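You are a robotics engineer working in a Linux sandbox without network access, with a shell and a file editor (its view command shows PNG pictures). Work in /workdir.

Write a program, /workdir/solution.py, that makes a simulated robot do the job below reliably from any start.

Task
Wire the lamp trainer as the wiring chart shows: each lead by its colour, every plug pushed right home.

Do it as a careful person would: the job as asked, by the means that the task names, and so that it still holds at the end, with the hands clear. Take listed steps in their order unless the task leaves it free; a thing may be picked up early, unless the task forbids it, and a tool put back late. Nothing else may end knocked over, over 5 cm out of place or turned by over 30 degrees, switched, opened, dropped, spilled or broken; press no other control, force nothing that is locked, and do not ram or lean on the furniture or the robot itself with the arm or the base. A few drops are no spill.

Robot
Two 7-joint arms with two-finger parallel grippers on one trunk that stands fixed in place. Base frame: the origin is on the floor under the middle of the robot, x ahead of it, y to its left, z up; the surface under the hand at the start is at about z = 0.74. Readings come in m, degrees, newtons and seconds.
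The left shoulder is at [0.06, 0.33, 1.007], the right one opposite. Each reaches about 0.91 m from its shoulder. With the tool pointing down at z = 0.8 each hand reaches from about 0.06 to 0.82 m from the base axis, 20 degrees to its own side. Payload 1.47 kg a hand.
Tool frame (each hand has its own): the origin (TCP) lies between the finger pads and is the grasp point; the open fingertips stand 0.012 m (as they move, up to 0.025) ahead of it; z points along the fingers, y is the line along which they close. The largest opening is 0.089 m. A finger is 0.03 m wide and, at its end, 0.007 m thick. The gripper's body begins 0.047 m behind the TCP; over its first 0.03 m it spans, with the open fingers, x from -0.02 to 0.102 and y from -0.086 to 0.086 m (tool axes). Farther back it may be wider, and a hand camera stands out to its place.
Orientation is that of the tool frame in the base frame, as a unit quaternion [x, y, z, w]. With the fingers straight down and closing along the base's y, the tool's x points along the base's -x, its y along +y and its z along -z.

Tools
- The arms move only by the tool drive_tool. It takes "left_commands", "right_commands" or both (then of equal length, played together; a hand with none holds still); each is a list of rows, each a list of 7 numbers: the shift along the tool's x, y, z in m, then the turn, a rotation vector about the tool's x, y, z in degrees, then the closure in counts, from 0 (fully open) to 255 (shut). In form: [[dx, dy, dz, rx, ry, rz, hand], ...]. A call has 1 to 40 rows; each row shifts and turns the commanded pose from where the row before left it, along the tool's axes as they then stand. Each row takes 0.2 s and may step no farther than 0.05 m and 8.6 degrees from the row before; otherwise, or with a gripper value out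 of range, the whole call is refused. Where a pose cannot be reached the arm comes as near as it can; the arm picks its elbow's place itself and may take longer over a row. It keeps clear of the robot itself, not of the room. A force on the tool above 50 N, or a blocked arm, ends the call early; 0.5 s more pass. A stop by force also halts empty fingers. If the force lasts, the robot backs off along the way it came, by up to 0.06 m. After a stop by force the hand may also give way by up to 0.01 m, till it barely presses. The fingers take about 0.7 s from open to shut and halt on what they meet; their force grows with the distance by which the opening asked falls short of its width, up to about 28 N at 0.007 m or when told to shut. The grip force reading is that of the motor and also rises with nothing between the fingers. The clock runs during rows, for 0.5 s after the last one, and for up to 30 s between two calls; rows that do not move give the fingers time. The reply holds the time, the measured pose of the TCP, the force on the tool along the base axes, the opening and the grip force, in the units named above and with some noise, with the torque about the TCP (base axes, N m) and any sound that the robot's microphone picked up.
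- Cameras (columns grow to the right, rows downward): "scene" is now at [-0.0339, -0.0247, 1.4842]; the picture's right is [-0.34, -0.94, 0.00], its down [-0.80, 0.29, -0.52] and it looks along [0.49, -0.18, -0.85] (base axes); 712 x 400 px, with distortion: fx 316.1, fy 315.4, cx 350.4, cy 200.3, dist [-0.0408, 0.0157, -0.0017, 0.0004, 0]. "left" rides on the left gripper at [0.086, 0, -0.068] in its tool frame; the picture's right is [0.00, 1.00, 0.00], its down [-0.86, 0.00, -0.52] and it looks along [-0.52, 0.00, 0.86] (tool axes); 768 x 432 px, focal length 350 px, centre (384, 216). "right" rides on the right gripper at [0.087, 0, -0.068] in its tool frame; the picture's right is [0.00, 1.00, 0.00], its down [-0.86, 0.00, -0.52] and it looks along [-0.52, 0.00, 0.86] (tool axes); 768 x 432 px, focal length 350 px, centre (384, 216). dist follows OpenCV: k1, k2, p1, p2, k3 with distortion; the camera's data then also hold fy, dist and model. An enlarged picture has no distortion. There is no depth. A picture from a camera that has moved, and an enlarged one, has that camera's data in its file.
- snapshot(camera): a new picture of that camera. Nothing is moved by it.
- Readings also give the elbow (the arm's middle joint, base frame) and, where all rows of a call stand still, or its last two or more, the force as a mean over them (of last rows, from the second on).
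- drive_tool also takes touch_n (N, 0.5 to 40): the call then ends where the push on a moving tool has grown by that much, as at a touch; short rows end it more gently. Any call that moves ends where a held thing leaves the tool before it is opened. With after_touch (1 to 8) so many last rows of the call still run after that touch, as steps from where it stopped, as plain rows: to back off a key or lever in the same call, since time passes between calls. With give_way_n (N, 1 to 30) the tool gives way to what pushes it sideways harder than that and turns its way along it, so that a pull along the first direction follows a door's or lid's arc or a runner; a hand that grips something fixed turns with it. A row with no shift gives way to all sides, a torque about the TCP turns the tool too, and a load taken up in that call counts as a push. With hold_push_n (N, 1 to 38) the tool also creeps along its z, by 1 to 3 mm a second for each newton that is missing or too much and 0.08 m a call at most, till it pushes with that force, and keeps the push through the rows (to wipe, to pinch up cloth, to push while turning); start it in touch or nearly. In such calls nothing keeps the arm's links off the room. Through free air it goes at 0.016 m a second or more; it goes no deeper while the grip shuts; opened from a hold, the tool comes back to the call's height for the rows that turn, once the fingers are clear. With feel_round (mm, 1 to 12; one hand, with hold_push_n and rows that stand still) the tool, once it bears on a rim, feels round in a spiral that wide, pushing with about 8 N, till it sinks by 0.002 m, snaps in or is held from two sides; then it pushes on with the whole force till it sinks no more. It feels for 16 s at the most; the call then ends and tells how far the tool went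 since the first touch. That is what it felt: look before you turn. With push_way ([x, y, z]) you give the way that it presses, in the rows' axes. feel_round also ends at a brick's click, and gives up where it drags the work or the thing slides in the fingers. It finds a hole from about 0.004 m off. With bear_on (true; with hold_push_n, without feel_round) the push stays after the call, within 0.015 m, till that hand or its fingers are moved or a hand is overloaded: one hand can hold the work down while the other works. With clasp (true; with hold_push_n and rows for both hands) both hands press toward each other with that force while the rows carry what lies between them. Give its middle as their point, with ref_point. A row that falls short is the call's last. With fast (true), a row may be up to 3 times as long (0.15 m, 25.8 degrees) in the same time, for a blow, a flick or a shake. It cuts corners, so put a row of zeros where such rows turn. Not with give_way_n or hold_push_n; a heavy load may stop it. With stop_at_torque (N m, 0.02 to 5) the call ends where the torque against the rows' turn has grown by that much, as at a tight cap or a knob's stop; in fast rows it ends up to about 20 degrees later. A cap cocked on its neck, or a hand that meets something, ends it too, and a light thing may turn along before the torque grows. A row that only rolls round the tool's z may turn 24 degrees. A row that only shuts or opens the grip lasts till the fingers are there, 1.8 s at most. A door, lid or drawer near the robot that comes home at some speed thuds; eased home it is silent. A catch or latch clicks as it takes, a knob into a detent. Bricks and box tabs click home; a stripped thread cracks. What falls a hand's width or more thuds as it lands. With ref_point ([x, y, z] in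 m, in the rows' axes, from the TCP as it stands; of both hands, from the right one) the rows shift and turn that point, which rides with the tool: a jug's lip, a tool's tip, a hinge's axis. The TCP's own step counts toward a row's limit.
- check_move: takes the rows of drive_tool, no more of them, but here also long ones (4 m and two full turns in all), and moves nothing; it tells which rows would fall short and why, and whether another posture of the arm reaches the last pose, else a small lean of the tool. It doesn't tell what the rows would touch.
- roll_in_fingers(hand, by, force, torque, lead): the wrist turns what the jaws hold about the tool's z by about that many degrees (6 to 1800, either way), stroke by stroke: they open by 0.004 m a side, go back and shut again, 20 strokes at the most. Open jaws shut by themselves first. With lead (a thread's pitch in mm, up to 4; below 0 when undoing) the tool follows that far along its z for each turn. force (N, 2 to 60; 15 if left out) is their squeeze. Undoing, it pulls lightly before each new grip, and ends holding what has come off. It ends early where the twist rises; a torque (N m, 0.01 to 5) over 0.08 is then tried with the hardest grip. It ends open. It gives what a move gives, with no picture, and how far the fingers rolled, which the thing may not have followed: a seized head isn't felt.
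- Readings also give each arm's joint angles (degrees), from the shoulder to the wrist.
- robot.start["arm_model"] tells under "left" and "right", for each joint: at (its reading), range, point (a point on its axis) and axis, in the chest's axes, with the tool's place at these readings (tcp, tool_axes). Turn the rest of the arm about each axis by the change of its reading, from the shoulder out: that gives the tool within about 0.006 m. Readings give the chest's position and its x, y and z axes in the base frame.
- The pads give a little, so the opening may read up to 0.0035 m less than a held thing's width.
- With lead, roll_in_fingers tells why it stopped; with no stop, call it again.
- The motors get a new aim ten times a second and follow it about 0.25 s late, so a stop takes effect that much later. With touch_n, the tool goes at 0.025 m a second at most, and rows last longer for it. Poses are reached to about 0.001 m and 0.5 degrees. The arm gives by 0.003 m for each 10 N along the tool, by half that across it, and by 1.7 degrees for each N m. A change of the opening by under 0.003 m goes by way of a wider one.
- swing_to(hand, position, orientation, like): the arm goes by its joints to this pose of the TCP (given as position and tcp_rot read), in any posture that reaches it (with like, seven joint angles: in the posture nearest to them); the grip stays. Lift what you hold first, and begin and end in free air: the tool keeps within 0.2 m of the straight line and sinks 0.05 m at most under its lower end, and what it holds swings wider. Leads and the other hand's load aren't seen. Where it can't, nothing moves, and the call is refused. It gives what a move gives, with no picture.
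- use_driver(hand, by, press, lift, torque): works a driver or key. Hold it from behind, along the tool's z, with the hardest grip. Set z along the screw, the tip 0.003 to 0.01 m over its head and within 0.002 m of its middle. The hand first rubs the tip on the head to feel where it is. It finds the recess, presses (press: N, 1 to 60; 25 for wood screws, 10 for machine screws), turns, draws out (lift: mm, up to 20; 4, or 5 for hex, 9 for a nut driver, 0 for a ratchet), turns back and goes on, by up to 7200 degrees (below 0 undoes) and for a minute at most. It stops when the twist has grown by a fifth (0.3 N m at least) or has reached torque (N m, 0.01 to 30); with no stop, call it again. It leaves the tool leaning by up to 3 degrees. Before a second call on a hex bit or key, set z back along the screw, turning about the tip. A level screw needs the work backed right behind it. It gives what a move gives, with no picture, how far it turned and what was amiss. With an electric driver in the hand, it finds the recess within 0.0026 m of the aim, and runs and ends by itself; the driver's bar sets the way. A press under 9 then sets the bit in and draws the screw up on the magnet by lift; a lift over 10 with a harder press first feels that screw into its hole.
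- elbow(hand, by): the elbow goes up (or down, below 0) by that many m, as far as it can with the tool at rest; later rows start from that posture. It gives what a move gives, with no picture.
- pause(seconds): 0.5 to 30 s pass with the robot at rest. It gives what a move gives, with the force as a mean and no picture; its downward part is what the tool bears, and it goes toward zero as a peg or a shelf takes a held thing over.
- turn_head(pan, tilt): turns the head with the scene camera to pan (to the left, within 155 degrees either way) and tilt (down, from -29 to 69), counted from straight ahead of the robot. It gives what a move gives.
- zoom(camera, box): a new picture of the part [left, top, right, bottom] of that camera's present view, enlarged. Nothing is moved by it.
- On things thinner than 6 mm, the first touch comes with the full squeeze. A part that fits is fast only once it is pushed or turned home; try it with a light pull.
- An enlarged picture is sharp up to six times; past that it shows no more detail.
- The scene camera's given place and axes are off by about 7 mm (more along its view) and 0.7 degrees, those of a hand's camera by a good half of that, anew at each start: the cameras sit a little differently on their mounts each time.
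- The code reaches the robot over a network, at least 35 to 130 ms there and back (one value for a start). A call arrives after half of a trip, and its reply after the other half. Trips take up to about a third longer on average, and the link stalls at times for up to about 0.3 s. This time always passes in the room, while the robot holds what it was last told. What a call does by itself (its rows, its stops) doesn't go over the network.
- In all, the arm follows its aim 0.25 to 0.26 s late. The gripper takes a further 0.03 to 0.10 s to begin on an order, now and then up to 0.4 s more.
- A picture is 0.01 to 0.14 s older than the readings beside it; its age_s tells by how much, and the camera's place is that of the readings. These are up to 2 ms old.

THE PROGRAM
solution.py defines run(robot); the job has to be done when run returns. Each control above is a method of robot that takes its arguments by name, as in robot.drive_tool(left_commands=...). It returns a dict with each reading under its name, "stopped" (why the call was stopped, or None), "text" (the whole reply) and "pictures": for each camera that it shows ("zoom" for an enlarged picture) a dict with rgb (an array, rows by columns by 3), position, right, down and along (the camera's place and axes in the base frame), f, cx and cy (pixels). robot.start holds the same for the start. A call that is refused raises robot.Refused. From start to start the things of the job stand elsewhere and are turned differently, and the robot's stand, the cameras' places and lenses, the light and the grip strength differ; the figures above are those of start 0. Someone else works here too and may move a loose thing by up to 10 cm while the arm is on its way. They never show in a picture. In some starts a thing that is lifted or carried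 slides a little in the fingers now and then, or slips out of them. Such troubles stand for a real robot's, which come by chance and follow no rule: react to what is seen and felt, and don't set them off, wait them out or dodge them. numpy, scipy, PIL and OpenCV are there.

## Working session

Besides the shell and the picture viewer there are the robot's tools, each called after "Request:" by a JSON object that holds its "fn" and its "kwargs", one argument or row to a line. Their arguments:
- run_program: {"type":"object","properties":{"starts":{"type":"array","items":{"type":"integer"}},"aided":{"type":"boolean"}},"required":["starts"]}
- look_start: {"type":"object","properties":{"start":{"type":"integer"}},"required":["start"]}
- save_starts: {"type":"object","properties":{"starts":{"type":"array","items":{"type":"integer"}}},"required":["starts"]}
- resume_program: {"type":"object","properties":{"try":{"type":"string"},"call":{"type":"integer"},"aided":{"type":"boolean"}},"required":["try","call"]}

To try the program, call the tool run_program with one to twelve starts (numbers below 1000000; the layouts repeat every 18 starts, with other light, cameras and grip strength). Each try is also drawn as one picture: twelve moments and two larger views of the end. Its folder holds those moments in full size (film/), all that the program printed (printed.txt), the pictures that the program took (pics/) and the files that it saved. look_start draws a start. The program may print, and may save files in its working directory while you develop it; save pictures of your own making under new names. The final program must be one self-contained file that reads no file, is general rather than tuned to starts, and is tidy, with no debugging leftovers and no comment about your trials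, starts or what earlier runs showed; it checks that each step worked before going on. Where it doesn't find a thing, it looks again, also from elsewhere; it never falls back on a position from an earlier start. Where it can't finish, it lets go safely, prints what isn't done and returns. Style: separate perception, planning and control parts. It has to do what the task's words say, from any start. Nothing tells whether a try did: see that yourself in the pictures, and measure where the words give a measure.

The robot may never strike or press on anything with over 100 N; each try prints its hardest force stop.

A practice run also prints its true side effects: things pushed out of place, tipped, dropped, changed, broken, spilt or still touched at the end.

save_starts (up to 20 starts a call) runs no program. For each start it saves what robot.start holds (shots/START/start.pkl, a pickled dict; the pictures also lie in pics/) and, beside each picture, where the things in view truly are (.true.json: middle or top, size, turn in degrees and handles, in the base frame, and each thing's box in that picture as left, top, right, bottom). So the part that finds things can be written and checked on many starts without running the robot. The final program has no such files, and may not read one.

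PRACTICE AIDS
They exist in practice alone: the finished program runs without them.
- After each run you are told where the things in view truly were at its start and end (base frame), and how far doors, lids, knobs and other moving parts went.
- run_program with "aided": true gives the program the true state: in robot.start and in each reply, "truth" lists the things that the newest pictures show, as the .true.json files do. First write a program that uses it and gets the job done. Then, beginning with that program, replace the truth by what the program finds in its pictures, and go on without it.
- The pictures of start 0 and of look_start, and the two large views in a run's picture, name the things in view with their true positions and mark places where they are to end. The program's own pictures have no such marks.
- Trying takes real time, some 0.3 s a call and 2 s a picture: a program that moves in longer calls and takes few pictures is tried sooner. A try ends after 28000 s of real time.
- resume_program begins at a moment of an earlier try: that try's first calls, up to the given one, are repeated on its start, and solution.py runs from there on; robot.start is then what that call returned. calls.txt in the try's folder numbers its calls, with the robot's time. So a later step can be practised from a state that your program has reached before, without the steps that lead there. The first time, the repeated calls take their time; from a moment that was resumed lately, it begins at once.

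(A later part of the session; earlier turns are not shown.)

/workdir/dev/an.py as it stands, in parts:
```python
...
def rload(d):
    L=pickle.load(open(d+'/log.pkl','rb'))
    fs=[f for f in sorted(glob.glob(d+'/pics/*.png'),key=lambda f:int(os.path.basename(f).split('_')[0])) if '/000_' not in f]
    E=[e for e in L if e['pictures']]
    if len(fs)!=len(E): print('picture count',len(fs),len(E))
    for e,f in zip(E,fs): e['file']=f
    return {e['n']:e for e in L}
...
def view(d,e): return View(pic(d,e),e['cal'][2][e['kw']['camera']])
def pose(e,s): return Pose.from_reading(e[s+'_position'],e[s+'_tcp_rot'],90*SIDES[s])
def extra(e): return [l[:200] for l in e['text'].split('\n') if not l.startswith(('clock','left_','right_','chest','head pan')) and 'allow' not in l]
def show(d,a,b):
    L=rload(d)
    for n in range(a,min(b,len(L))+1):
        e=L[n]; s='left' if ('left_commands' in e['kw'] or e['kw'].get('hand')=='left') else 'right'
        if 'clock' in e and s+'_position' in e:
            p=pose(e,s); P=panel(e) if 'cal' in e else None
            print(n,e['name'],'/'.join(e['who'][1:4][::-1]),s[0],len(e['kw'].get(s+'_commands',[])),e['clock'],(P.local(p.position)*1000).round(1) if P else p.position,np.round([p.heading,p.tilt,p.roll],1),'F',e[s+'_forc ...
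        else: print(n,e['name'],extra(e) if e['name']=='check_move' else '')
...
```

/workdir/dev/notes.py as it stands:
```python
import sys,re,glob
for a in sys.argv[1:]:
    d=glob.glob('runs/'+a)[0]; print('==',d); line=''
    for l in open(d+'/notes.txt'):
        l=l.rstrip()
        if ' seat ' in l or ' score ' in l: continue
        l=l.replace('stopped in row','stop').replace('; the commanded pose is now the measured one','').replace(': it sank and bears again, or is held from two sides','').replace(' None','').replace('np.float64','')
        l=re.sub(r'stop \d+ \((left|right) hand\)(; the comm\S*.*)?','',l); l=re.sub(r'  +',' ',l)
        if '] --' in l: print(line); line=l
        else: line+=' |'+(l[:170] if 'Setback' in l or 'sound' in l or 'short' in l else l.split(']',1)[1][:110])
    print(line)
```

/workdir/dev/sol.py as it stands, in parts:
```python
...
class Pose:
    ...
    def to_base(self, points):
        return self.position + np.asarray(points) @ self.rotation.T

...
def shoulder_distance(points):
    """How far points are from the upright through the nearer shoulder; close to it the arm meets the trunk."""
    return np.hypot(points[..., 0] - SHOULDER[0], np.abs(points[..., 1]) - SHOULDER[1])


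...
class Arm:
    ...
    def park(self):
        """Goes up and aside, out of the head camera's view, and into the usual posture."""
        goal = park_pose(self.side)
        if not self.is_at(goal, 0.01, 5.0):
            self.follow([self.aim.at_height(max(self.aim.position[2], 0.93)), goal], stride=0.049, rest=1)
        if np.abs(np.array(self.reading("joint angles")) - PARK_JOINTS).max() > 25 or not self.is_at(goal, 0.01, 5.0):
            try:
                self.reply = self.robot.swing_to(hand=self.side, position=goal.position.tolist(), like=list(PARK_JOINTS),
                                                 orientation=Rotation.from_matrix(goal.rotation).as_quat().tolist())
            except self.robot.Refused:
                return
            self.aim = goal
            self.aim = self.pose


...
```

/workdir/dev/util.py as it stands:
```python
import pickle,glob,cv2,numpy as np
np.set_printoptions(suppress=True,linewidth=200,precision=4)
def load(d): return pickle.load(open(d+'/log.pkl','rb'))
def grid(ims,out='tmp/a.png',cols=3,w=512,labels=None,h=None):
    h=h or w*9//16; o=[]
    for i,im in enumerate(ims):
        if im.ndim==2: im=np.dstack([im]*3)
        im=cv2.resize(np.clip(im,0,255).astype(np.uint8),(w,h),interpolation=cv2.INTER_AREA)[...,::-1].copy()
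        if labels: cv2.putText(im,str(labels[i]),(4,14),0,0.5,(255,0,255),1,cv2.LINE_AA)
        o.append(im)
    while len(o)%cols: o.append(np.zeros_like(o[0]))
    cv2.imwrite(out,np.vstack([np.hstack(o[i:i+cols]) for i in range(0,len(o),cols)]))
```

```bash
cd /workdir && python3 dev/notes.py 017_start40 017_start44 017_start52 017_start43 | cut -c1-300; grep -h "sound\|rock\|press home" runs/017_*/notes.txt | cut -c1-200
```

```text
== runs/017_start40

[34] -- plug in green 6 left ([164, 184], 87, 0.99) [87.0, 12.0, 0.0] t 47.6 | look green [-0.2 0.7] 2 0.72 | down [ 0.1 -0.3 0.2] | grip 0.012 | slide 0.0 0.012 | push 6 True [-0.2 -1. -0.4] 
[52] -- move blue 5 left ([237, 43], 79, 1.0) ([245, 87], 79, 1.0) [29.0, 33.0, 0.0] t 80.6 | look blue [0.7 0.4] 4 0.76 | down [ 0.2 0.4 -0.8] | grip 0.0295
[68] -- plug in blue 5 left ([250, 86], 90, 0.99) [90.0, 12.0, 0.0] t 104.1 | look blue [-1. 0.9] 1 0.79 | down [-1.2 0.3 -0.3] | grip 0.0121 | slide 0.3 0.0121 | push 5 True [-0.3 -1.2 -0.2] 
[88] -- plug in black 4 left ([238, 285], 87, 0.98) [87.0, 12.0, 0.0] t 138.3 | look black [ 1.5 -0.4] 0 0.75 | down [-0. 0.4 0.2] | grip 0.0122 | slide -0.5 0.0122 | push 4 True [-0.1 -1.3 -0.2] 
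[107] -- plug in yellow 2 left ([240, 224], 87, 1.0) [87.0, 12.0, 0.0] t 172.9 | look yellow [-0.2 0.9] -1 0.86 | down [-0.4 1.1 -0.9] | grip 0.0119 | slide 0.0 0.0119 | push 2 True [-0.3 -1.1 0.2]  | track 0.985 [-0. -0.2 0. ] 0.0
[128] -- plug in yellow 7 right ([-172, 250], -105, 1.0) [-105.0, 12.0, 0.0] t 207.3 | look yellow [1.5 0.1] 2 0.88 | down [0.3 0.4 0.4] | grip 0.0121 | slide 0.8 0.0121 | push 7 True [-0.4 -0.4 -1. ] ; the com
[148] -- move blue 8 right ([-245, 104], -119, 1.0) ([-231, 130], -119, 1.0) [-119.0, 0.0, 0.0] t 243.0 | look blue [1.2 0.6] 0 0.82 | down [ 0.9 0.1 -0.3] | grip 0.012
[164] -- move blue 8 right ([-232, 130], -132, 1.0) ([-212, 152], -132, 1.0) [-132.0, 0.0, 0.0] t 265.5 | look blue [1. 0.1] -1 0.82 | down [-0.5 1.8 0.1] | grip 0.0121
[180] -- plug in blue 8 right ([-212, 152], -150, 1.0) [-150.0, 12.0, 0.0] t 289.1 | look blue [1.8 0.6] 2 0.83 | down [ 0.4 -0.3 -0.1] | grip 0.0122 | slide 0.5 0.0122 | push 8 True [-0.5 0. -0.6] ; the com
[199] -- plug in green 9 right ([-328, 174], -75, 0.99) [-75.0, 12.0, 0.0] t 325.6 | look green [-0.3 -0.8] -2 0.73 | down [-0.4 0.6 0.7] | grip 0.012 | slide 1.0 0.012 | push 9 True [-0.1 -0.5 -0.6] ; the com
[218] -- plug in black 10 right ([-223, 308], -104, 0.87) [-104.0, 12.0, 0.0] t 358.1 | look black [0.2 0.1] -7 0.54 | down [-0. -0.4 0.1] | grip 0.0122 | slide 0.2 0.0122 | push 10 True [-0.3 -0.3 -0.5] ; the com
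[235] -- lay anew red 1 right ([-323, 240], -108, 1.0) ([-62, 250], -126, 1.0) [-108.0, 12.0, 0.0] t 388.8 | look red [-0. 0.2] 1 0.84 | down [-0.2 1. -0.4] | grip 0.0116 | slide 1.0 0.0116 | push 1 True [-0.1 0.5 -0.4] ; the com
[256] -- plug in red 3 right ([-38, 247], -84, 0.99) [-84.0, 12.0, 0.0] t 449.2 | look red [ 0.5 -0.1] 1 0.86 | down [ 0.7 -0.6 0. ] | grip 0.0122 | slide 0.3 0.0122 | push 3 True [-0.2 -0.4 -0.5] ; the com | Wired as the chart shows.
== runs/017_start44

[34] -- plug in green 6 left ([254, 135], 90, 1.0) [90.0, 12.0, 0.0] t 44.9 | look green [-0.5 0.2] 0 0.72 | down [-0. -0.8 -0.4] | grip 0.0121 | slide 0.8 0.0121 | push 6 True [ 0.5 -0.3 -0.4] 
[53] -- move blue 5 left ([241, 47], 89, 0.99) ([242, 122], 89, 1.0) [-41.0, 20.0, 0.0] t 78.5 | look blue [-0.8 0.7] 1 0.78 | down [ 0.5 -0.3 0.1] | grip 0.0119
[69] -- move blue 5 left ([241, 126], 140, 0.95) ([272, 139], 115, 1.0) [-40.0, 0.0, 0.0] t 109.4 | look blue [ 0.5 -0.1] -4 0.75 | down [ 0.8 -0.6 -0.5] | grip 0.012
[84] -- plug in blue 5 left ([273, 138], 113, 0.99) [113.0, 12.0, 0.0] t 133.4 | look blue [ 0.5 -0.4] 1 0.79 | down [ 0.4 -0.3 -1.4] touch | grip 0.0119 | slide 0.5 0.0119 | push 5 True [ 0.5 -0.7 0.1] 
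[102] -- plug in black 4 left ([233, 220], 87, 0.96) [87.0, 12.0, 0.0] t 165.1 | look black [-0.2 -0.9] 3 0.77 | down [-1.7 -0.4 0.6] | grip 0.012 | slide 0.3 0.012 | push 4 True [ 0.6 -1.1 -1.1] 
[123] -- plug in yellow 2 left ([232, 164], 87, 1.0) [87.0, 12.0, 0.0] t 199.3 | look yellow [0.2 0.2] 1 0.85 | down [-1.5 0.3 -0.4] | grip 0.012 | slide 0.8 0.012 | push 2 True [ 0.6 -0.1 -0.2]  | track 0.985 [0. 0.2 0. ] -0.0
[141] -- plug in yellow 7 right ([-198, 174], -85, 1.0) [-85.0, 12.0, 0.0] t 229.8 | look yellow [-0.2 -0.8] -1 0.88 | down [0.3 0.3 0. ] | grip 0.0119 | slide -2.0 0.0119 | push 7 True [ 0.4 -2.3 -0.4] ; the com | track 0.979 [0. 0. 0.] 0.0
[163] -- move blue 8 right ([-208, 63], -123, 1.0) ([-251, 162], -123, 1.0) [37.0, 20.0, 0.0] t 264.5 | look blue [ 0.7 -0.9] 0 0.74 | down [ 1.4 0.4 -1.5] | grip 0.0126 |[174] Setback: the right hand was held up: it fell short. | track 0.978 [0. 0. 0.] 0.0
[183] -- move blue 8 right ([-240, 147], -139, 1.0) ([-260, 169], -139, 1.0) [41.0, 0.0, 0.0] t 289.9 | look blue [ 0.3 -0.8] 1 0.76 | down [-0.9 0.9 -0.1] | grip 0.0127
[199] -- plug in blue 8 right ([-259, 169], -136, 1.0) [-136.0, 12.0, 0.0] t 313.3 | look blue [ 1.2 -0.9] 1 0.84 | down [ 0.5 -1. 0.2] | grip 0.0126 | slide -1.0 0.0126 | push 8 True [-0.2 -2.2 -0.8] ; the com
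[217] -- move green 9 right ([-246, 112], -52, 1.0) ([-264, 135], -52, 1.0) [-52.0, 20.0, 0.0] t 347.9 | look green [-1.5 -0.1] -1 0.73 | down [ 0.3 -0.5 0.7] | grip 0.0121
[234] -- plug in green 9 right ([-268, 134], -52, 0.99) [-52.0, 12.0, 0.0] t 369.4 | look green [-1.8 0.1] -2 0.75 | down [-0.5 -0.4 -0.1] | grip 0.0121 | slide 0.2 0.0121 | push 9 True [ 0.8 -1.2 -0.6] ; the com
[251] -- plug in black 10 right ([-248, 216], -87, 0.95) [-87.0, 12.0, 0.0] t 397.4 | look black [-1.5 0.4] 1 0.62 | down [0. 0.4 0.4] | grip 0.0119 | slide -1.5 0.0119 | push 10 True [ 0.4 -1.3 -0.1] ; the com |[274] short left hand would fall short: row 9, 10 (row 9: the arm is stretched; short by
[275] -- lay anew red 1 left ([237, 79], 81, 0.99) ([-56, 183], -117, 1.0) [81.0, 12.0, 0.0] t 433.7 | look red [-0.2 0.4] 1 0.83 | down [-0.3 -0.1 -0.3] | grip 0.012 | slide 1.0 0.012 | push 1 True [ 0.6 -0.5 -0.6] 
[297] -- move red 3 right ([-42, 176], -67, 0.99) ([-54, 204], -92, 1.0) [-67.0, 20.0, 0.0] t 489.9 | look red [-0.7 -0.6] -2 0.86 | down [ 0.2 -0.4 0.6] | grip 0.012
[315] -- plug in red 3 right ([-54, 197], -82, 0.98) [-82.0, 12.0, 0.0] t 513.7 | look red [-0.3 0.2] 2 0.87 | down [ 1.3 -0.6 -0.9] | grip 0.0119 | slide -0.3 0.0119 | push 3 True [ 0.4 -1.4 -0.4] ; the com | Wired as the chart shows.
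== runs/017_start52
 | track 0.982 [-0. 0.2 0. ] 0.0
[34] -- plug in green 6 left ([154, 156], 91, 0.99) [91.0, 12.0, 0.0] t 45.0 | look green [-0. 0.2] -1 0.72 | down [ 0.5 0.4 -0.3] | grip 0.0122 | slide 0.5 0.0122 | push 6 True [-0.2 -0.7 -0.5] 
[52] -- plug in blue 5 left ([274, 87], 93, 0.99) [93.0, 12.0, 0.0] t 78.2 | look blue [-1. 1.2] 0 0.78 | down [-0.2 0.3 0.7] | grip 0.0119 | slide 0.5 0.0119 | push 5 True [-0.2 -0.7 -1.4] 
[69] -- plug in black 4 left ([183, 234], 91, 0.95) [91.0, 12.0, 0.0] t 108.4 | look black [-0.8 -0.6] 1 0.68 | down [-0.1 0.8 -0.8] | grip 0.0122 | slide 0.5 0.0122 | push 4 True [-0.4 -0.6 -0.5] 
[89] -- move yellow 2 left ([151, 97], 97, 1.0) ([175, 145], 97, 1.0) [97.0, 20.0, 8.0] t 143.2 | look yellow [ 1.2 -0.1] -1 0.86 | down [ 0.2 -0.1 0.5] | grip 0.0124 | track 0.978 [-0.2 0. 0. ] 0.0
[105] -- plug in yellow 2 left ([174, 144], 94, 1.0) [94.0, 12.0, 0.0] t 166.1 | look yellow [1. 0.9] 2 0.86 | down [-0.4 0.6 0.2] | grip 0.0121 | slide 0.3 0.0121 | push 2 True [-0.1 -1.2 -0.9]  | track 0.977 [ 0.2 -0. 0. ] 0.0
[124] -- plug in yellow 7 right ([-206, 112], -78, 1.0) [-78.0, 12.0, 0.0] t 198.5 | look yellow [-0.2 -0.3] -1 0.88 | down [-1.5 -1. -0.3] | grip 0.0119 |[131] sound ['move', 'plug_in', 'work'] ['heard: thud'] |[131] Setback: the right hand was held up: : the held thing left the tool.
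[138] -- move yellow 7 right ([-201, 102], -78, 1.0) ([-192, 135], -78, 1.0) [-78.0, 0.0, 13.0] t 217.7 | look yellow [-0.2 -0.3] -2 0.88 | down [-0.9 0.1 -0.2] | grip 0.0124
[156] -- plug in yellow 7 right ([-192, 134], -75, 1.0) [-75.0, 12.0, 0.0] t 242.7 | look yellow [ 0.5 -0.6] -3 0.88 | down [-0.2 0.2 0.9] | grip 0.0122 | slide 0.5 0.0122 | push 7 True [-0.4 -1. -1.6] ; the com | track 0.976 [ 0. -0.2 0. ] 0.05
[175] -- move blue 8 right ([-230, 54], -104, 1.0) ([-245, 119], -104, 1.0) [41.0, 20.0, 0.0] t 273.2 | look blue [-0.5 -1.6] -3 0.75 | down [-1. -0.1 0.6] | grip 0.012 |[192] short right hand would fall short: row 5 (row 5: joint 7 at its end (1 is at the shoulder); short by 0.016 m and 13.0 degree
[196] -- move blue 8 right ([-249, 116], -131, 1.0) ([-313, 111], -81, 1.0) [-131.0, 0.0, -8.0] t 298.2 | look blue [ 7.7 -7.8] -5 0.77 | down [0.3 0. 3.2] touch | grip 0.0036
[212] -- plug in blue 8 right ([-306, 112], -92, 1.0) [-92.0, 12.0, 0.0] t 321.9 | look blue [2. 0.2] -1 0.85 | down [-0.6 0.2 -1.2] touch | grip 0.0122 | slide 1.5 0.0122 | push 8 True [-0.5 0.4 -0.5] ; the com
[231] -- plug in green 9 right ([-341, 142], -66, 0.99) [-66.0, 12.0, 0.0] t 353.5 | look green [-0.7 -0.6] -2 0.68 | down [ 1.5 -0.8 -0.7] | grip 0.012 | slide 0.0 0.012 | push 9 True [ 0. -0.3 -0.9] ; the com |[248] short right hand would fall short: row 3 (row 3: joint 2, 4 at its end (1 is at th
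[250] -- move black 10 right ([-273, 210], -81, 0.94) ([-266, 166], -81, 1.0) [-81.0, 33.0, 0.0] t 381.3 | look black [-1.4 0.8] -6 0.64 | down [-0. 0.3 0.1] | grip 0.012
[265] -- plug in black 10 right ([-267, 167], -74, 0.98) [-74.0, 12.0, 0.0] t 402.7 | look black [-2. 0.9] -3 0.69 | down [-0.3 1.5 -0. ] | grip 0.0121 | slide 0.3 0.0121 | push 10 True [-0.2 -0.4 -1.3] ; the com
[283] -- lay anew red 1 left ([220, 114], 90, 1.0) ([-107, 167], -111, 1.0) [90.0, 12.0, 0.0] t 430.8 | look red [0.3 0.9] 2 0.82 | down [ 0.1 -0.5 0.6] | grip 0.012 | slide 3.8 0.012 |[295] Setback: the red plug has slid in the fingers. |[304] short left hand would fall short: row 7, 8 (row 7: the 
[305] -- lay anew red 1 left ([229, 103], 40, 0.92) ([-88, 160], -111, 1.0) [40.0, 12.0, 0.0] t 485.1 | look red [-0.5 0.2] 0 0.82 | down [-0.3 0.2 0.3] | grip 0.012 | slide 0.8 0.012 | push 1 True [-0.3 -1.2 -1.4] 
[328] -- move red 3 right ([-64, 163], -77, 0.99) ([-97, 171], -77, 1.0) [-77.0, 20.0, 0.0] t 543.0 | look red [ 1. -0.1] 1 0.86 | down [ 0.2 -0.5 0.1] | grip 0.0126
[344] -- plug in red 3 right ([-97, 166], -74, 0.98) [-74.0, 12.0, 0.0] t 563.6 | look red [ 0.3 -0.6] -2 0.87 | down [ 0.7 0. -0.4] | grip 0.0121 | slide 0.0 0.0121 | push 3 True [-0.1 -1. -0.9] ; the com | Wired as the chart shows.
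== runs/017_start43

[34] -- plug in green 6 left ([305, 188], 89, 0.99) [89.0, 12.0, 0.0] t 45.1 | look green [0. 0.4] 0 0.73 | down [-0.2 -0.1 -0.8] | grip 0.0119 | slide -1.5 0.0119 | push 6 True [-0.3 -1.3 -0.2] 
[51] -- plug in blue 5 left ([174, 107], 86, 1.0) [86.0, 12.0, 0.0] t 76.7 | look blue [-0.2 0.9] 2 0.8 | down [ 0.1 -0.8 -0.1] | grip 0.012 | slide -0.5 0.012 | push 5 True [ 0.1 -0.6 -0.5] 
[68] -- plug in black 4 left ([292, 265], 90, 0.97) [90.0, 12.0, 0.0] t 107.0 | look black [ 1.7 -0.1] 0 0.73 | down [-0.6 -0.1 0.2] | grip 0.0119 | slide -1.3 0.0119 | push 4 True [-0.1 -0.9 -1.1] 
[88] -- plug in yellow 2 left ([174, 223], 86, 1.0) [86.0, 12.0, 0.0] t 139.8 | look yellow [-1. 0.7] 2 0.86 | down [ 1. -0.7 -0.6] | grip 0.012 | slide 0.2 0.012 | push 2 True [-0.3 -0.3 -0.9] 
[105] -- move yellow 7 right ([-189, 188], -88, 1.0) ([-203, 143], -88, 1.0) [-88.0, 33.0, 8.0] t 168.6 | look yellow [-0.5 -0.8] 1 0.88 | down [-0.3 0.1 -0.5] | grip 0.0121
[121] -- plug in yellow 7 right ([-202, 142], -87, 1.0) [-87.0, 12.0, 0.0] t 191.7 | look yellow [ 0.5 -0.6] -2 0.89 | down [ 0.3 -0.3 0.1] | grip 0.0121 | slide 1.3 0.0121 | push 7 True [-0.4 0.1 -0.6] ; the com
[140] -- plug in blue 8 right ([-312, 127], -102, 1.0) [-102.0, 12.0, 0.0] t 223.6 | look blue [ 1.2 -0.1] -1 0.79 | down [-0.8 0.7 -0.3] | grip 0.0119 | slide -0.2 0.0119 | push 8 True [-0. -0.4 -0.5] ; the com
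[158] -- move green 9 right ([-177, 242], -67, 0.99) ([-199, 217], -67, 1.0) [-67.0, 0.0, 0.0] t 255.3 | look green [ 0.3 -0.3] -1 0.74 |[162] Setback: something lies under the fingers at the green plug.
[168] -- move green 9 right ([-178, 243], -68, 0.74) ([-200, 218], -68, 1.0) [-68.0, 0.0, -8.0] t 269.2 | look green [0.2 0.2] 0 0.76 | down [-0.2 0. -0.2] | grip 0.0038
[183] -- plug in green 9 right ([-200, 216], -63, 1.0) [-63.0, 12.0, 0.0] t 288.6 | look green [-1.2 -0.9] -1 0.75 | down [-0.2 0.5 -0.8] | grip 0.0119 | slide 0.5 0.0119 | push 9 True [-0.5 0.3 -0.2] ; the com
[201] -- plug in black 10 right ([-190, 259], -79, 0.97) [-79.0, 12.0, 0.0] t 319.2 | look black [-1.2 0.9] 2 0.68 | down [1.3 0.1 0.8] | grip 0.0121 | slide -0.5 0.0121 | push 10 True [-0.3 -0. -1.4] ; the com
[218] -- lay anew red 3 left ([255, 136], 86, 0.99) ([-164, 250], -126, 1.0) [86.0, 12.0, 0.0] t 345.7 | look red [-0.5 0.9] 0 0.84 | down [-0.7 -0.8 -0.1] | grip 0.012 | slide 0.3 0.012 | push 3 True [-0.3 -0.7 -0.9]  | track 0.985 [ 0.2 -0.2 0. ] 0.0
[241] -- plug in red 1 right ([-158, 245], -85, 0.98) [-85.0, 12.0, 0.0] t 403.9 | look red [0.5 0.6] 1 0.85 | down [-1.4 -1.2 0.6] | grip 0.012 | slide 1.3 0.012 | push 1 True [-0.4 0.7 -1.1] ; the com | Wired as the chart shows.
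[164] -- press home yellow 7 right None None None None t 264.9
[172] rock False 1.6 [-13.0, -3.2, 3.8] 0.012 None
[131] sound ['move', 'plug_in', 'work'] ['heard: thud']
```

```bash
cd /workdir && ./py dev/an.py 017_start44 168 178 | cut -c1-330; echo; ./py dev/an.py 017_start52 126 137 | cut -c1-330; echo;  ./py dev/an.py 017_start52 284 302 | cut -c1-330; echo; ./py dev/an.py 017_start43 157 165 | cut -c1-330
```

```text
168 drive_tool place/move/follow r 3 276.7 [-207.1   65.     1.9] [38.2 19.8 -0. ] F [-0.2, 0.5, 0.5] w 0.0278 J [76, -33, -88, 165, -81, 18, -155] []
169 drive_tool place/move/follow r 3 277.8 [-207.    64.7    3.7] [38.2 19.8 -0. ] F [-0.3, 0.2, 0.0] w 0.0278 J [75, -34, -87, 166, -80, 18, -156] []
170 drive_tool pick/lower/follow r 3 279.5 [-206.    62.7  -16.5] [38.2 19.8 -0. ] F [0.4, -0.9, 0.2] w 0.0278 J [87, -29, -99, 162, -90, 13, -146] []
171 drive_tool move_plug/pick/shut r 2 280.7 [-205.7   62.7  -16.1] [38.3 19.8  0.1] F [-0.3, 0.9, 2.3] w 0.0126 J [87, -29, -99, 163, -90, 12, -146] []
172 drive_tool move_plug/move/follow r 2 281.6 [-204.5   63.4   -2.9] [38.2 19.7 -0. ] F [0.6, -0.2, 0.0] w 0.0126 J [79, -29, -90, 165, -81, 14, -153] []
173 drive_tool put_down/move/follow r 6 283.4 [-237.9  139.5   -2.2] [38.2 19.7 -0. ] F [-0.5, 0.1, 0.4] w 0.0121 J [44, -58, -85, 181, -89, 38, -171] ['right hand out of reach, approached as far as the arm can: row 5 (row 5: joint 4 at its end (1 is at the shoulder); short by 0.006 m and 0.0 degrees)']
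174 drive_tool put_down/move/follow r 2 284.1 [-238.6  140.    -3.2] [38.2 19.7 -0. ] F [-0.1, 0.0, -0.5] w 0.0121 J [44, -60, -86, 181, -90, 41, -171] ['right hand out of reach, approached as far as the arm can: row 1 (row 1: joint 4 at its end (1 is at the shoulder); short by 0.012 m and 0.0 degrees)']
175 drive_tool work/let_go/follow r 11 285.1 [-238.2  138.9    1.9] [38.2 19.7 -0. ] F [-0.4, 0.4, -0.6] w 0.0121 J [44, -68, -87, 181, -90, 48, -172] ['right hand out of reach, approached as far as the arm can: row 2 (row 2: joint 4 at its end (1 is at the shoulder); short by 0.016 m and 0.0 degrees)']
176 drive_tool work/let_go/release r 2 286.3 [-238.2  138.8    1.9] [38.2 19.7 -0. ] F [0.3, 0.6, 0.7] w 0.0252 J [44, -68, -87, 181, -90, 48, -172] []
177 drive_tool let_go/retreat/follow r 3 287.0 [-238.1  138.6    3.8] [38.2 19.6  0. ] F [0.9, -0.1, -0.4] w 0.0252 J [44, -71, -87, 181, -90, 51, -172] ['right hand out of reach, approached as far as the arm can: row 1 (row 1: joint 4 at its end (1 is at the shoulder); short by 0.014 m and 0.0 degrees)']
178 drive_tool work/park/follow r 16 287.8 [-238.2  138.6    3.7] [38.2 19.6  0. ] F [-0.2, 0.1, 0.3] w 0.0252 J [44, -71, -87, 181, -90, 51, -172] ["right hand out of reach, approached as far as the arm can: row 1 (row 1: the arm would meet the robot's body; short by 0.047 m and 0.0 degrees)"]

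126 zoom 
127 drive_tool place/move/follow r 7 207.5 [-193.2  114.8    0.6] [-82.4  12.2   0.2] F [-0.4, -0.9, 0.9] w 0.0222 J [18, -14, 8, 166, -18, 32, -56] []
128 drive_tool place/move/follow r 3 208.7 [-193.1  114.7    1.4] [-82.4  12.2   0.2] F [0.8, 0.6, -0.2] w 0.0222 J [18, -14, 8, 166, -18, 33, -56] []
129 drive_tool pick/lower/follow r 3 210.3 [-193.4  116.5  -16.3] [-81.9  11.6  -0.3] F [0.8, -0.8, 0.7] w 0.0222 J [17, -10, 8, 166, -21, 28, -54] []
130 drive_tool plug_in/pick/shut r 2 211.5 [-193.4  116.5  -16.3] [-81.9  11.6  -0.3] F [-0.7, -0.5, -0.1] w 0.0119 J [17, -10, 8, 166, -21, 28, -54] []
131 drive_tool plug_in/move/follow r 21 213.5 [-167.3  111.6   65.2] [-65.8  12.   -0.4] F [0.1, 1.1, -0.1] w 0.0 J [26, -26, 6, 162, -13, 46, -73] ['heard: thud', 'stopped in row 8 (right hand): the held thing left the tool; the commanded pose is now the measured one']
132 drive_tool work/let_go/release r 2 214.6 [-167.1  111.5   65.1] [-65.9  12.   -0.4] F [0.4, 0.0, 0.5] w 0.0248 J [26, -25, 6, 162, -13, 46, -73] []
133 drive_tool let_go/retreat/follow r 3 215.8 [-157.   116.5  114.7] [-65.8  12.   -0.3] F [0.2, 0.9, -0.4] w 0.0248 J [28, -32, 6, 158, -10, 57, -75] []
134 drive_tool work/park/follow r 7 217.7 [-354.    86.8  264.7] [-40.1   0.    0.3] F [0.2, -0.3, 0.4] w 0.0248 J [26, -47, -28, 136, -19, 87, -132] []
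135 zoom 
136 zoom 
137 zoom 

284 drive_tool pick/move/follow l 14 436.4 [206.9 113.2  45.1] [87.1 12.2  0.1] F [0.7, 0.9, 0.2] w 0.0222 J [12, -10, 26, 152, -8, 45, -50] []
285 zoom 
286 drive_tool place/move/follow l 7 438.6 [206.8 113.3   2.7] [89.1 12.  -0.1] F [0.4, 0.4, -0.8] w 0.0222 J [10, -2, 26, 153, -14, 37, -42] []
287 drive_tool place/move/follow l 3 439.8 [207.7 114.2   3. ] [89.1 11.9  0. ] F [-0.2, 0.6, -0.2] w 0.0222 J [10, -3, 26, 153, -14, 37, -43] []
288 drive_tool place/move/follow l 3 440.9 [205.3 113.9   2.8] [89.1 11.8  0.1] F [-1.0, -0.3, 0.6] w 0.0222 J [10, -2, 26, 153, -14, 37, -42] []
289 drive_tool pick/lower/follow l 3 442.6 [205.8 114.5 -15.4] [89.1 11.8  0.1] F [-0.4, -0.3, -0.5] w 0.0222 J [10, 1, 26, 153, -19, 34, -39] []
290 drive_tool lay_anew/pick/shut l 2 443.8 [205.8 114.5 -15.3] [89.1 11.9  0. ] F [-0.1, -0.8, 0.6] w 0.012 J [10, 1, 26, 153, -19, 34, -39] []
291 drive_tool lay_anew/move/follow l 9 446.1 [216.9 115.5 133. ] [89.  22.1 -0.1] F [0.0, 1.3, -1.2] w 0.012 J [11, -18, 29, 141, -10, 68, -48] []
292 drive_tool lay_anew/move/follow l 10 460.9 [230.9 151.1 485.8] [27.2 42.2  0.1] F [0.2, -0.4, -0.8] w 0.012 J [30, -44, 18, 113, -27, 94, -113] []
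293 drive_tool lay_anew/move/follow l 29 467.2 [-133.8  137.3  487. ] [-2.9 42.  -0.1] F [-0.5, -0.3, -0.6] w 0.012 J [46, 19, 54, 61, -59, 103, -101] []
294 drive_tool lay_anew/move/follow l 33 474.4 [230.3  58.7  25.5] [-3.  12.2  0.1] F [0.4, -0.4, 1.0] w 0.012 J [27, -8, -3, 160, -17, 18, -143] []
295 zoom 
296 drive_tool work/let_go/follow l 18 478.6 [207.5 114.8  -4.6] [88.9 12.  -0.1] F [0.3, 0.5, -0.3] w 0.012 J [11, -1, 25, 153, -16, 36, -41] []
297 drive_tool let_go/lower/follow l 3 479.9 [208.  115.3 -12.6] [89.  12.   0.1] F [0.8, 0.1, 1.1] w 0.012 J [11, 1, 25, 153, -18, 34, -40] ["stopped in row 2 (left hand): the force on the tool changed by as much as was asked; the commanded pose now lies on the row's line, as far along as the tool got"]
298 drive_tool work/let_go/release l 2 481.0 [208.  115.3 -12.6] [89.  12.   0.1] F [-0.4, 0.2, 0.2] w 0.0253 J [11, 1, 25, 153, -18, 34, -40] []
299 drive_tool let_go/retreat/follow l 3 482.2 [196.3 115.9  36. ] [88.9 12.  -0.1] F [0.3, 0.3, 0.2] w 0.0253 J [13, -8, 26, 151, -9, 44, -46] []
300 drive_tool work/park/follow l 12 485.1 [446.5 128.9 263.2] [40.  -0.1 -0.2] F [-0.2, -0.6, -0.4] w 0.0253 J [17, -44, -22, 137, -15, 85, -138] []
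301 zoom 
302 zoom 

157 zoom 
158 check_move ['every row is in reach']
159 drive_tool pick/move/follow r 12 261.8 [-205.3  230.5   43.7] [-62.8  -0.3   0.1] F [-0.2, -0.7, 0.1] w 0.014 J [24, -17, 6, 160, 3, 37, -91] []
160 zoom 
161 drive_tool place/move/follow r 7 264.1 [-203.9  232.    -0.6] [-63.9   0.1  -0.4] F [-0.3, 0.4, 0.3] w 0.014 J [23, -8, 7, 162, 2, 27, -88] []
162 drive_tool pick/lower/follow r 3 265.5 [-203.7  230.5  -11.9] [-63.9   0.1  -0.4] F [-0.3, 0.0, 0.0] w 0.014 J [23, -5, 7, 161, 1, 24, -88] ["stopped in row 2 (right hand): the force on the tool changed by as much as was asked; the commanded pose now lies on the row's line, as far along as the tool got"]
163 drive_tool let_go/retreat/follow r 3 266.6 [-202.7  232.    38.9] [-63.8   0.1  -0.2] F [-0.3, -0.7, -0.3] w 0.014 J [24, -16, 7, 160, 3, 36, -88] []
164 drive_tool work/park/follow r 10 269.2 [-425.8  245.5  265.8] [-40.1   0.4   0. ] F [0.4, 0.0, -0.6] w 0.014 J [18, -44, -22, 137, -15, 85, -137] []
165 zoom 
```

```bash
cd /workdir && ./py dev/an.py 017_start44 178 184 | cut -c1-330; cat > tmp/sh.py <<'EOF'
from an import *
rows=[]
for d in sorted(glob.glob('runs/01[5-7]*')):
    if not os.path.exists(d+'/log.pkl'): continue
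    L=pickle.load(open(d+'/log.pkl','rb'))
    for e in L:
        if e.get('name')=='swing_to': 
            s=e['kw']['hand']; prev=[x for x in L[:L.index(e)] if s+'_position' in x][-1] if False else None
        if e.get('name')!='drive_tool': continue
        s='left' if 'left_commands' in e['kw'] else 'right'
        p=pose(e,s)
        if 'out of reach' in e['text']: print(d[5:],e['n'],'/'.join(e['who'][1:4][::-1]),p.position,round(p.heading),round(p.tilt),round(float(shoulder_distance(p.to_base([0,0,-0.2]))),3),[l[l.find('(')+1:][:90] for l in extra(e)][:1])
        if p.position[2]<0.82: rows.append((shoulder_distance(p.to_base([0,0,-0.2])),e[s+'_joint angles'][3]))
rows=np.array(rows)
for a in np.arange(0.10,0.26,0.01):
    m=(rows[:,0]>=a)&(rows[:,0]<a+0.01)
    if m.any(): print(round(a,2),m.sum(),rows[m,1].min(),rows[m,1].max())
EOF
./py tmp/sh.py; grep -c swing_to runs/01[67]*/calls.txt | tr '\n' ' '
```

```text
178 drive_tool work/park/follow r 16 287.8 [-238.2  138.6    3.7] [38.2 19.6  0. ] F [-0.2, 0.1, 0.3] w 0.0252 J [44, -71, -87, 181, -90, 51, -172] ["right hand out of reach, approached as far as the arm can: row 1 (row 1: the arm would meet the robot's body; short by 0.047 m and 0.0 degrees)"]
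179 swing_to run/run/work r 0 289.9 [-358.5  105.7  265.2] [-39.7   0.1  -0.1] F [-0.1, 0.3, 0.5] w 0.0252 J [30, -48, -30, 136, -22, 88, -130] []
180 zoom 
181 zoom 
182 zoom 
183 check_move ['every row is in reach']
184 drive_tool pick/move/follow r 16 298.1 [-236.7  145.9   40.8] [41.7 -0.1  0.1] F [0.1, -0.7, 0.2] w 0.0212 J [68, -66, -65, 168, -60, 71, -165] []
017_start44 173 put_down/move/follow [ 0.2941 -0.2802  0.783 ] 38 20 0.181 ['row 5: joint 4 at its end (1 is at the shoulder); short by 0.006 m and 0.0 degrees)']
017_start44 174 put_down/move/follow [ 0.2937 -0.2809  0.782 ] 38 20 0.181 ['row 1: joint 4 at its end (1 is at the shoulder); short by 0.012 m and 0.0 degrees)']
017_start44 175 work/let_go/follow [ 0.2947 -0.2805  0.7871] 38 20 0.182 ['row 2: joint 4 at its end (1 is at the shoulder); short by 0.016 m and 0.0 degrees)']
017_start44 177 let_go/retreat/follow [ 0.295  -0.2804  0.789 ] 38 20 0.182 ['row 1: joint 4 at its end (1 is at the shoulder); short by 0.014 m and 0.0 degrees)']
017_start44 178 work/park/follow [ 0.295  -0.2805  0.7889] 38 20 0.182 ["row 1: the arm would meet the robot's body; short by 0.047 m and 0.0 degrees)"]
017_start52 186 move_plug/retreat/follow [ 0.2996 -0.2843  0.7989] 39 20 0.187 ["row 2: the arm would meet the robot's body; short by 0.016 m and 0.0 degrees)"]
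017_start52 187 move_plug/retreat/follow [ 0.2997 -0.2846  0.7987] 39 20 0.187 ["row 1: the arm would meet the robot's body; short by 0.016 m and 0.0 degrees)"]
0.17 13 180.5 181.3
0.18 18 178.9 181.3
0.19 26 160.2 181.2
0.2 52 168.2 181.2
0.21 41 167.1 181.0
0.22 41 169.7 180.1
0.23 34 169.4 175.2
0.24 67 163.5 176.2
0.25 32 113.5 173.5
runs/016_start19/calls.txt:6 runs/016_start20/calls.txt:6 runs/016_start21/calls.txt:7 runs/016_start22/calls.txt:6 runs/016_start23/calls.txt:7 runs/016_start26/calls.txt:10 runs/016_start29/calls.txt:8 runs/016_start30/calls.txt:8 runs/016_start31/calls.txt:6 runs/016_start33/calls.txt:10 runs/016_start34/calls.txt:6 runs/016_start35/calls.txt:6 runs/017_start36/calls.txt:6 runs/017_start37/calls.txt:6 runs/017_start38/calls.txt:5 runs/017_start40/calls.txt:7 runs/017_start42/calls.txt:5 runs/017_start43/calls.txt:6 runs/017_start44/calls.txt:7 runs/017_start45/calls.txt:10 runs/017_start46/calls.txt:7 runs/017_start50/calls.txt:4 runs/017_start52/calls.txt:6 runs/017_start53/calls.txt:5 
```

```bash
cd /workdir && f=$(grep -l "press home" runs/017_*/notes.txt); echo $f; grep -n "seat 7\|push 7\|press home\|rock" $f | cut -c1-200; for d in runs/017_*; do echo -n "$d: "; grep " seat " $d/notes.txt | tail -10 | awk '{printf "%s:%s ", $3,$4}'; echo -n " minscore "; grep " score " $d/notes.txt | awk '{print $4}' | sort -n | head -2 | tr '\n' ' '; echo -n " snaps "; grep -c "push [0-9]* True" $d/notes.txt; done
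```

```text
runs/017_start38/notes.txt
75:[158] push 7 True [-0.2  0.5  1.8] stopped in row 4 (right hand): it sank and bears again, or is held from two sides; the com
86:[164] seat 7 1.25
87:[164] -- press home yellow 7 right None None None None t 264.9
88:[172] rock False 1.6 [-13.0, -3.2, 3.8] 0.012 None
99:[180] seat 7 0.25
118:[199] seat 7 0.25
139:[218] seat 7 0.25
156:[237] seat 7 0.25
177:[252] seat 7 0.25
202:[276] seat 7 0.25
229:[295] seat 7 0.25
runs/017_start36: 1:0.25 2:0.25 3:0.25 4:0.5 5:0.25 6:0.25 7:0.25 8:0.25 9:0.0 10:0.25  minscore 0.57 0.59  snaps 10
runs/017_start37: 1:-0.25 2:0.0 3:-0.5 4:0.0 5:-0.25 6:0.5 7:0.0 8:0.25 9:0.25 10:0.0  minscore 0.58 0.59  snaps 10
runs/017_start38: 1:0.5 2:0.0 3:0.25 4:0.25 5:0.25 6:0.0 7:0.25 8:0.0 9:0.0 10:0.0  minscore 0.58 0.58  snaps 10
runs/017_start40: 1:0.0 2:0.25 3:-0.25 4:0.25 5:0.25 6:0.5 7:0.25 8:0.25 9:0.25 10:0.25  minscore 0.58 0.59  snaps 10
runs/017_start42: 1:-0.25 2:0.0 3:-0.25 4:0.0 5:0.0 6:0.0 7:0.0 8:0.0 9:0.0 10:0.0  minscore 0.58 0.58  snaps 10
runs/017_start43: 1:0.25 2:0.25 3:0.25 4:0.25 5:0.5 6:0.25 7:0.25 8:0.25 9:0.25 10:0.0  minscore 0.57 0.58  snaps 10
runs/017_start44: 1:-0.25 2:-0.25 3:-0.5 4:-0.25 5:-0.25 6:-0.25 7:-0.25 8:-0.25 9:-0.25 10:-0.25  minscore 0.6 0.6  snaps 10
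runs/017_start45: 1:-0.5 2:0.0 3:-0.5 4:0.0 5:0.0 6:-0.25 7:-0.25 8:0.0 9:-0.25 10:-0.25  minscore 0.56 0.56  snaps 10
runs/017_start46: 1:0.25 2:0.25 3:0.25 4:0.5 5:0.5 6:0.25 7:0.0 8:0.25 9:0.0 10:0.0  minscore 0.55 0.55  snaps 10
runs/017_start50: 1:0.0 2:0.5 3:0.25 4:0.25 5:0.25 6:0.5 7:0.5 8:0.5 9:0.5 10:0.5  minscore 0.57 0.57  snaps 10
runs/017_start52: 1:-0.25 2:-0.25 3:-0.25 4:0.25 5:0.0 6:0.0 7:0.0 8:-0.25 9:0.0 10:0.0  minscore 0.58 0.59  snaps 10
runs/017_start53: 1:0.0 2:0.25 3:0.0 4:0.25 5:0.0 6:0.5 7:0.25 8:0.25 9:0.25 10:0.25  minscore 0.53 0.53  snaps 10
```

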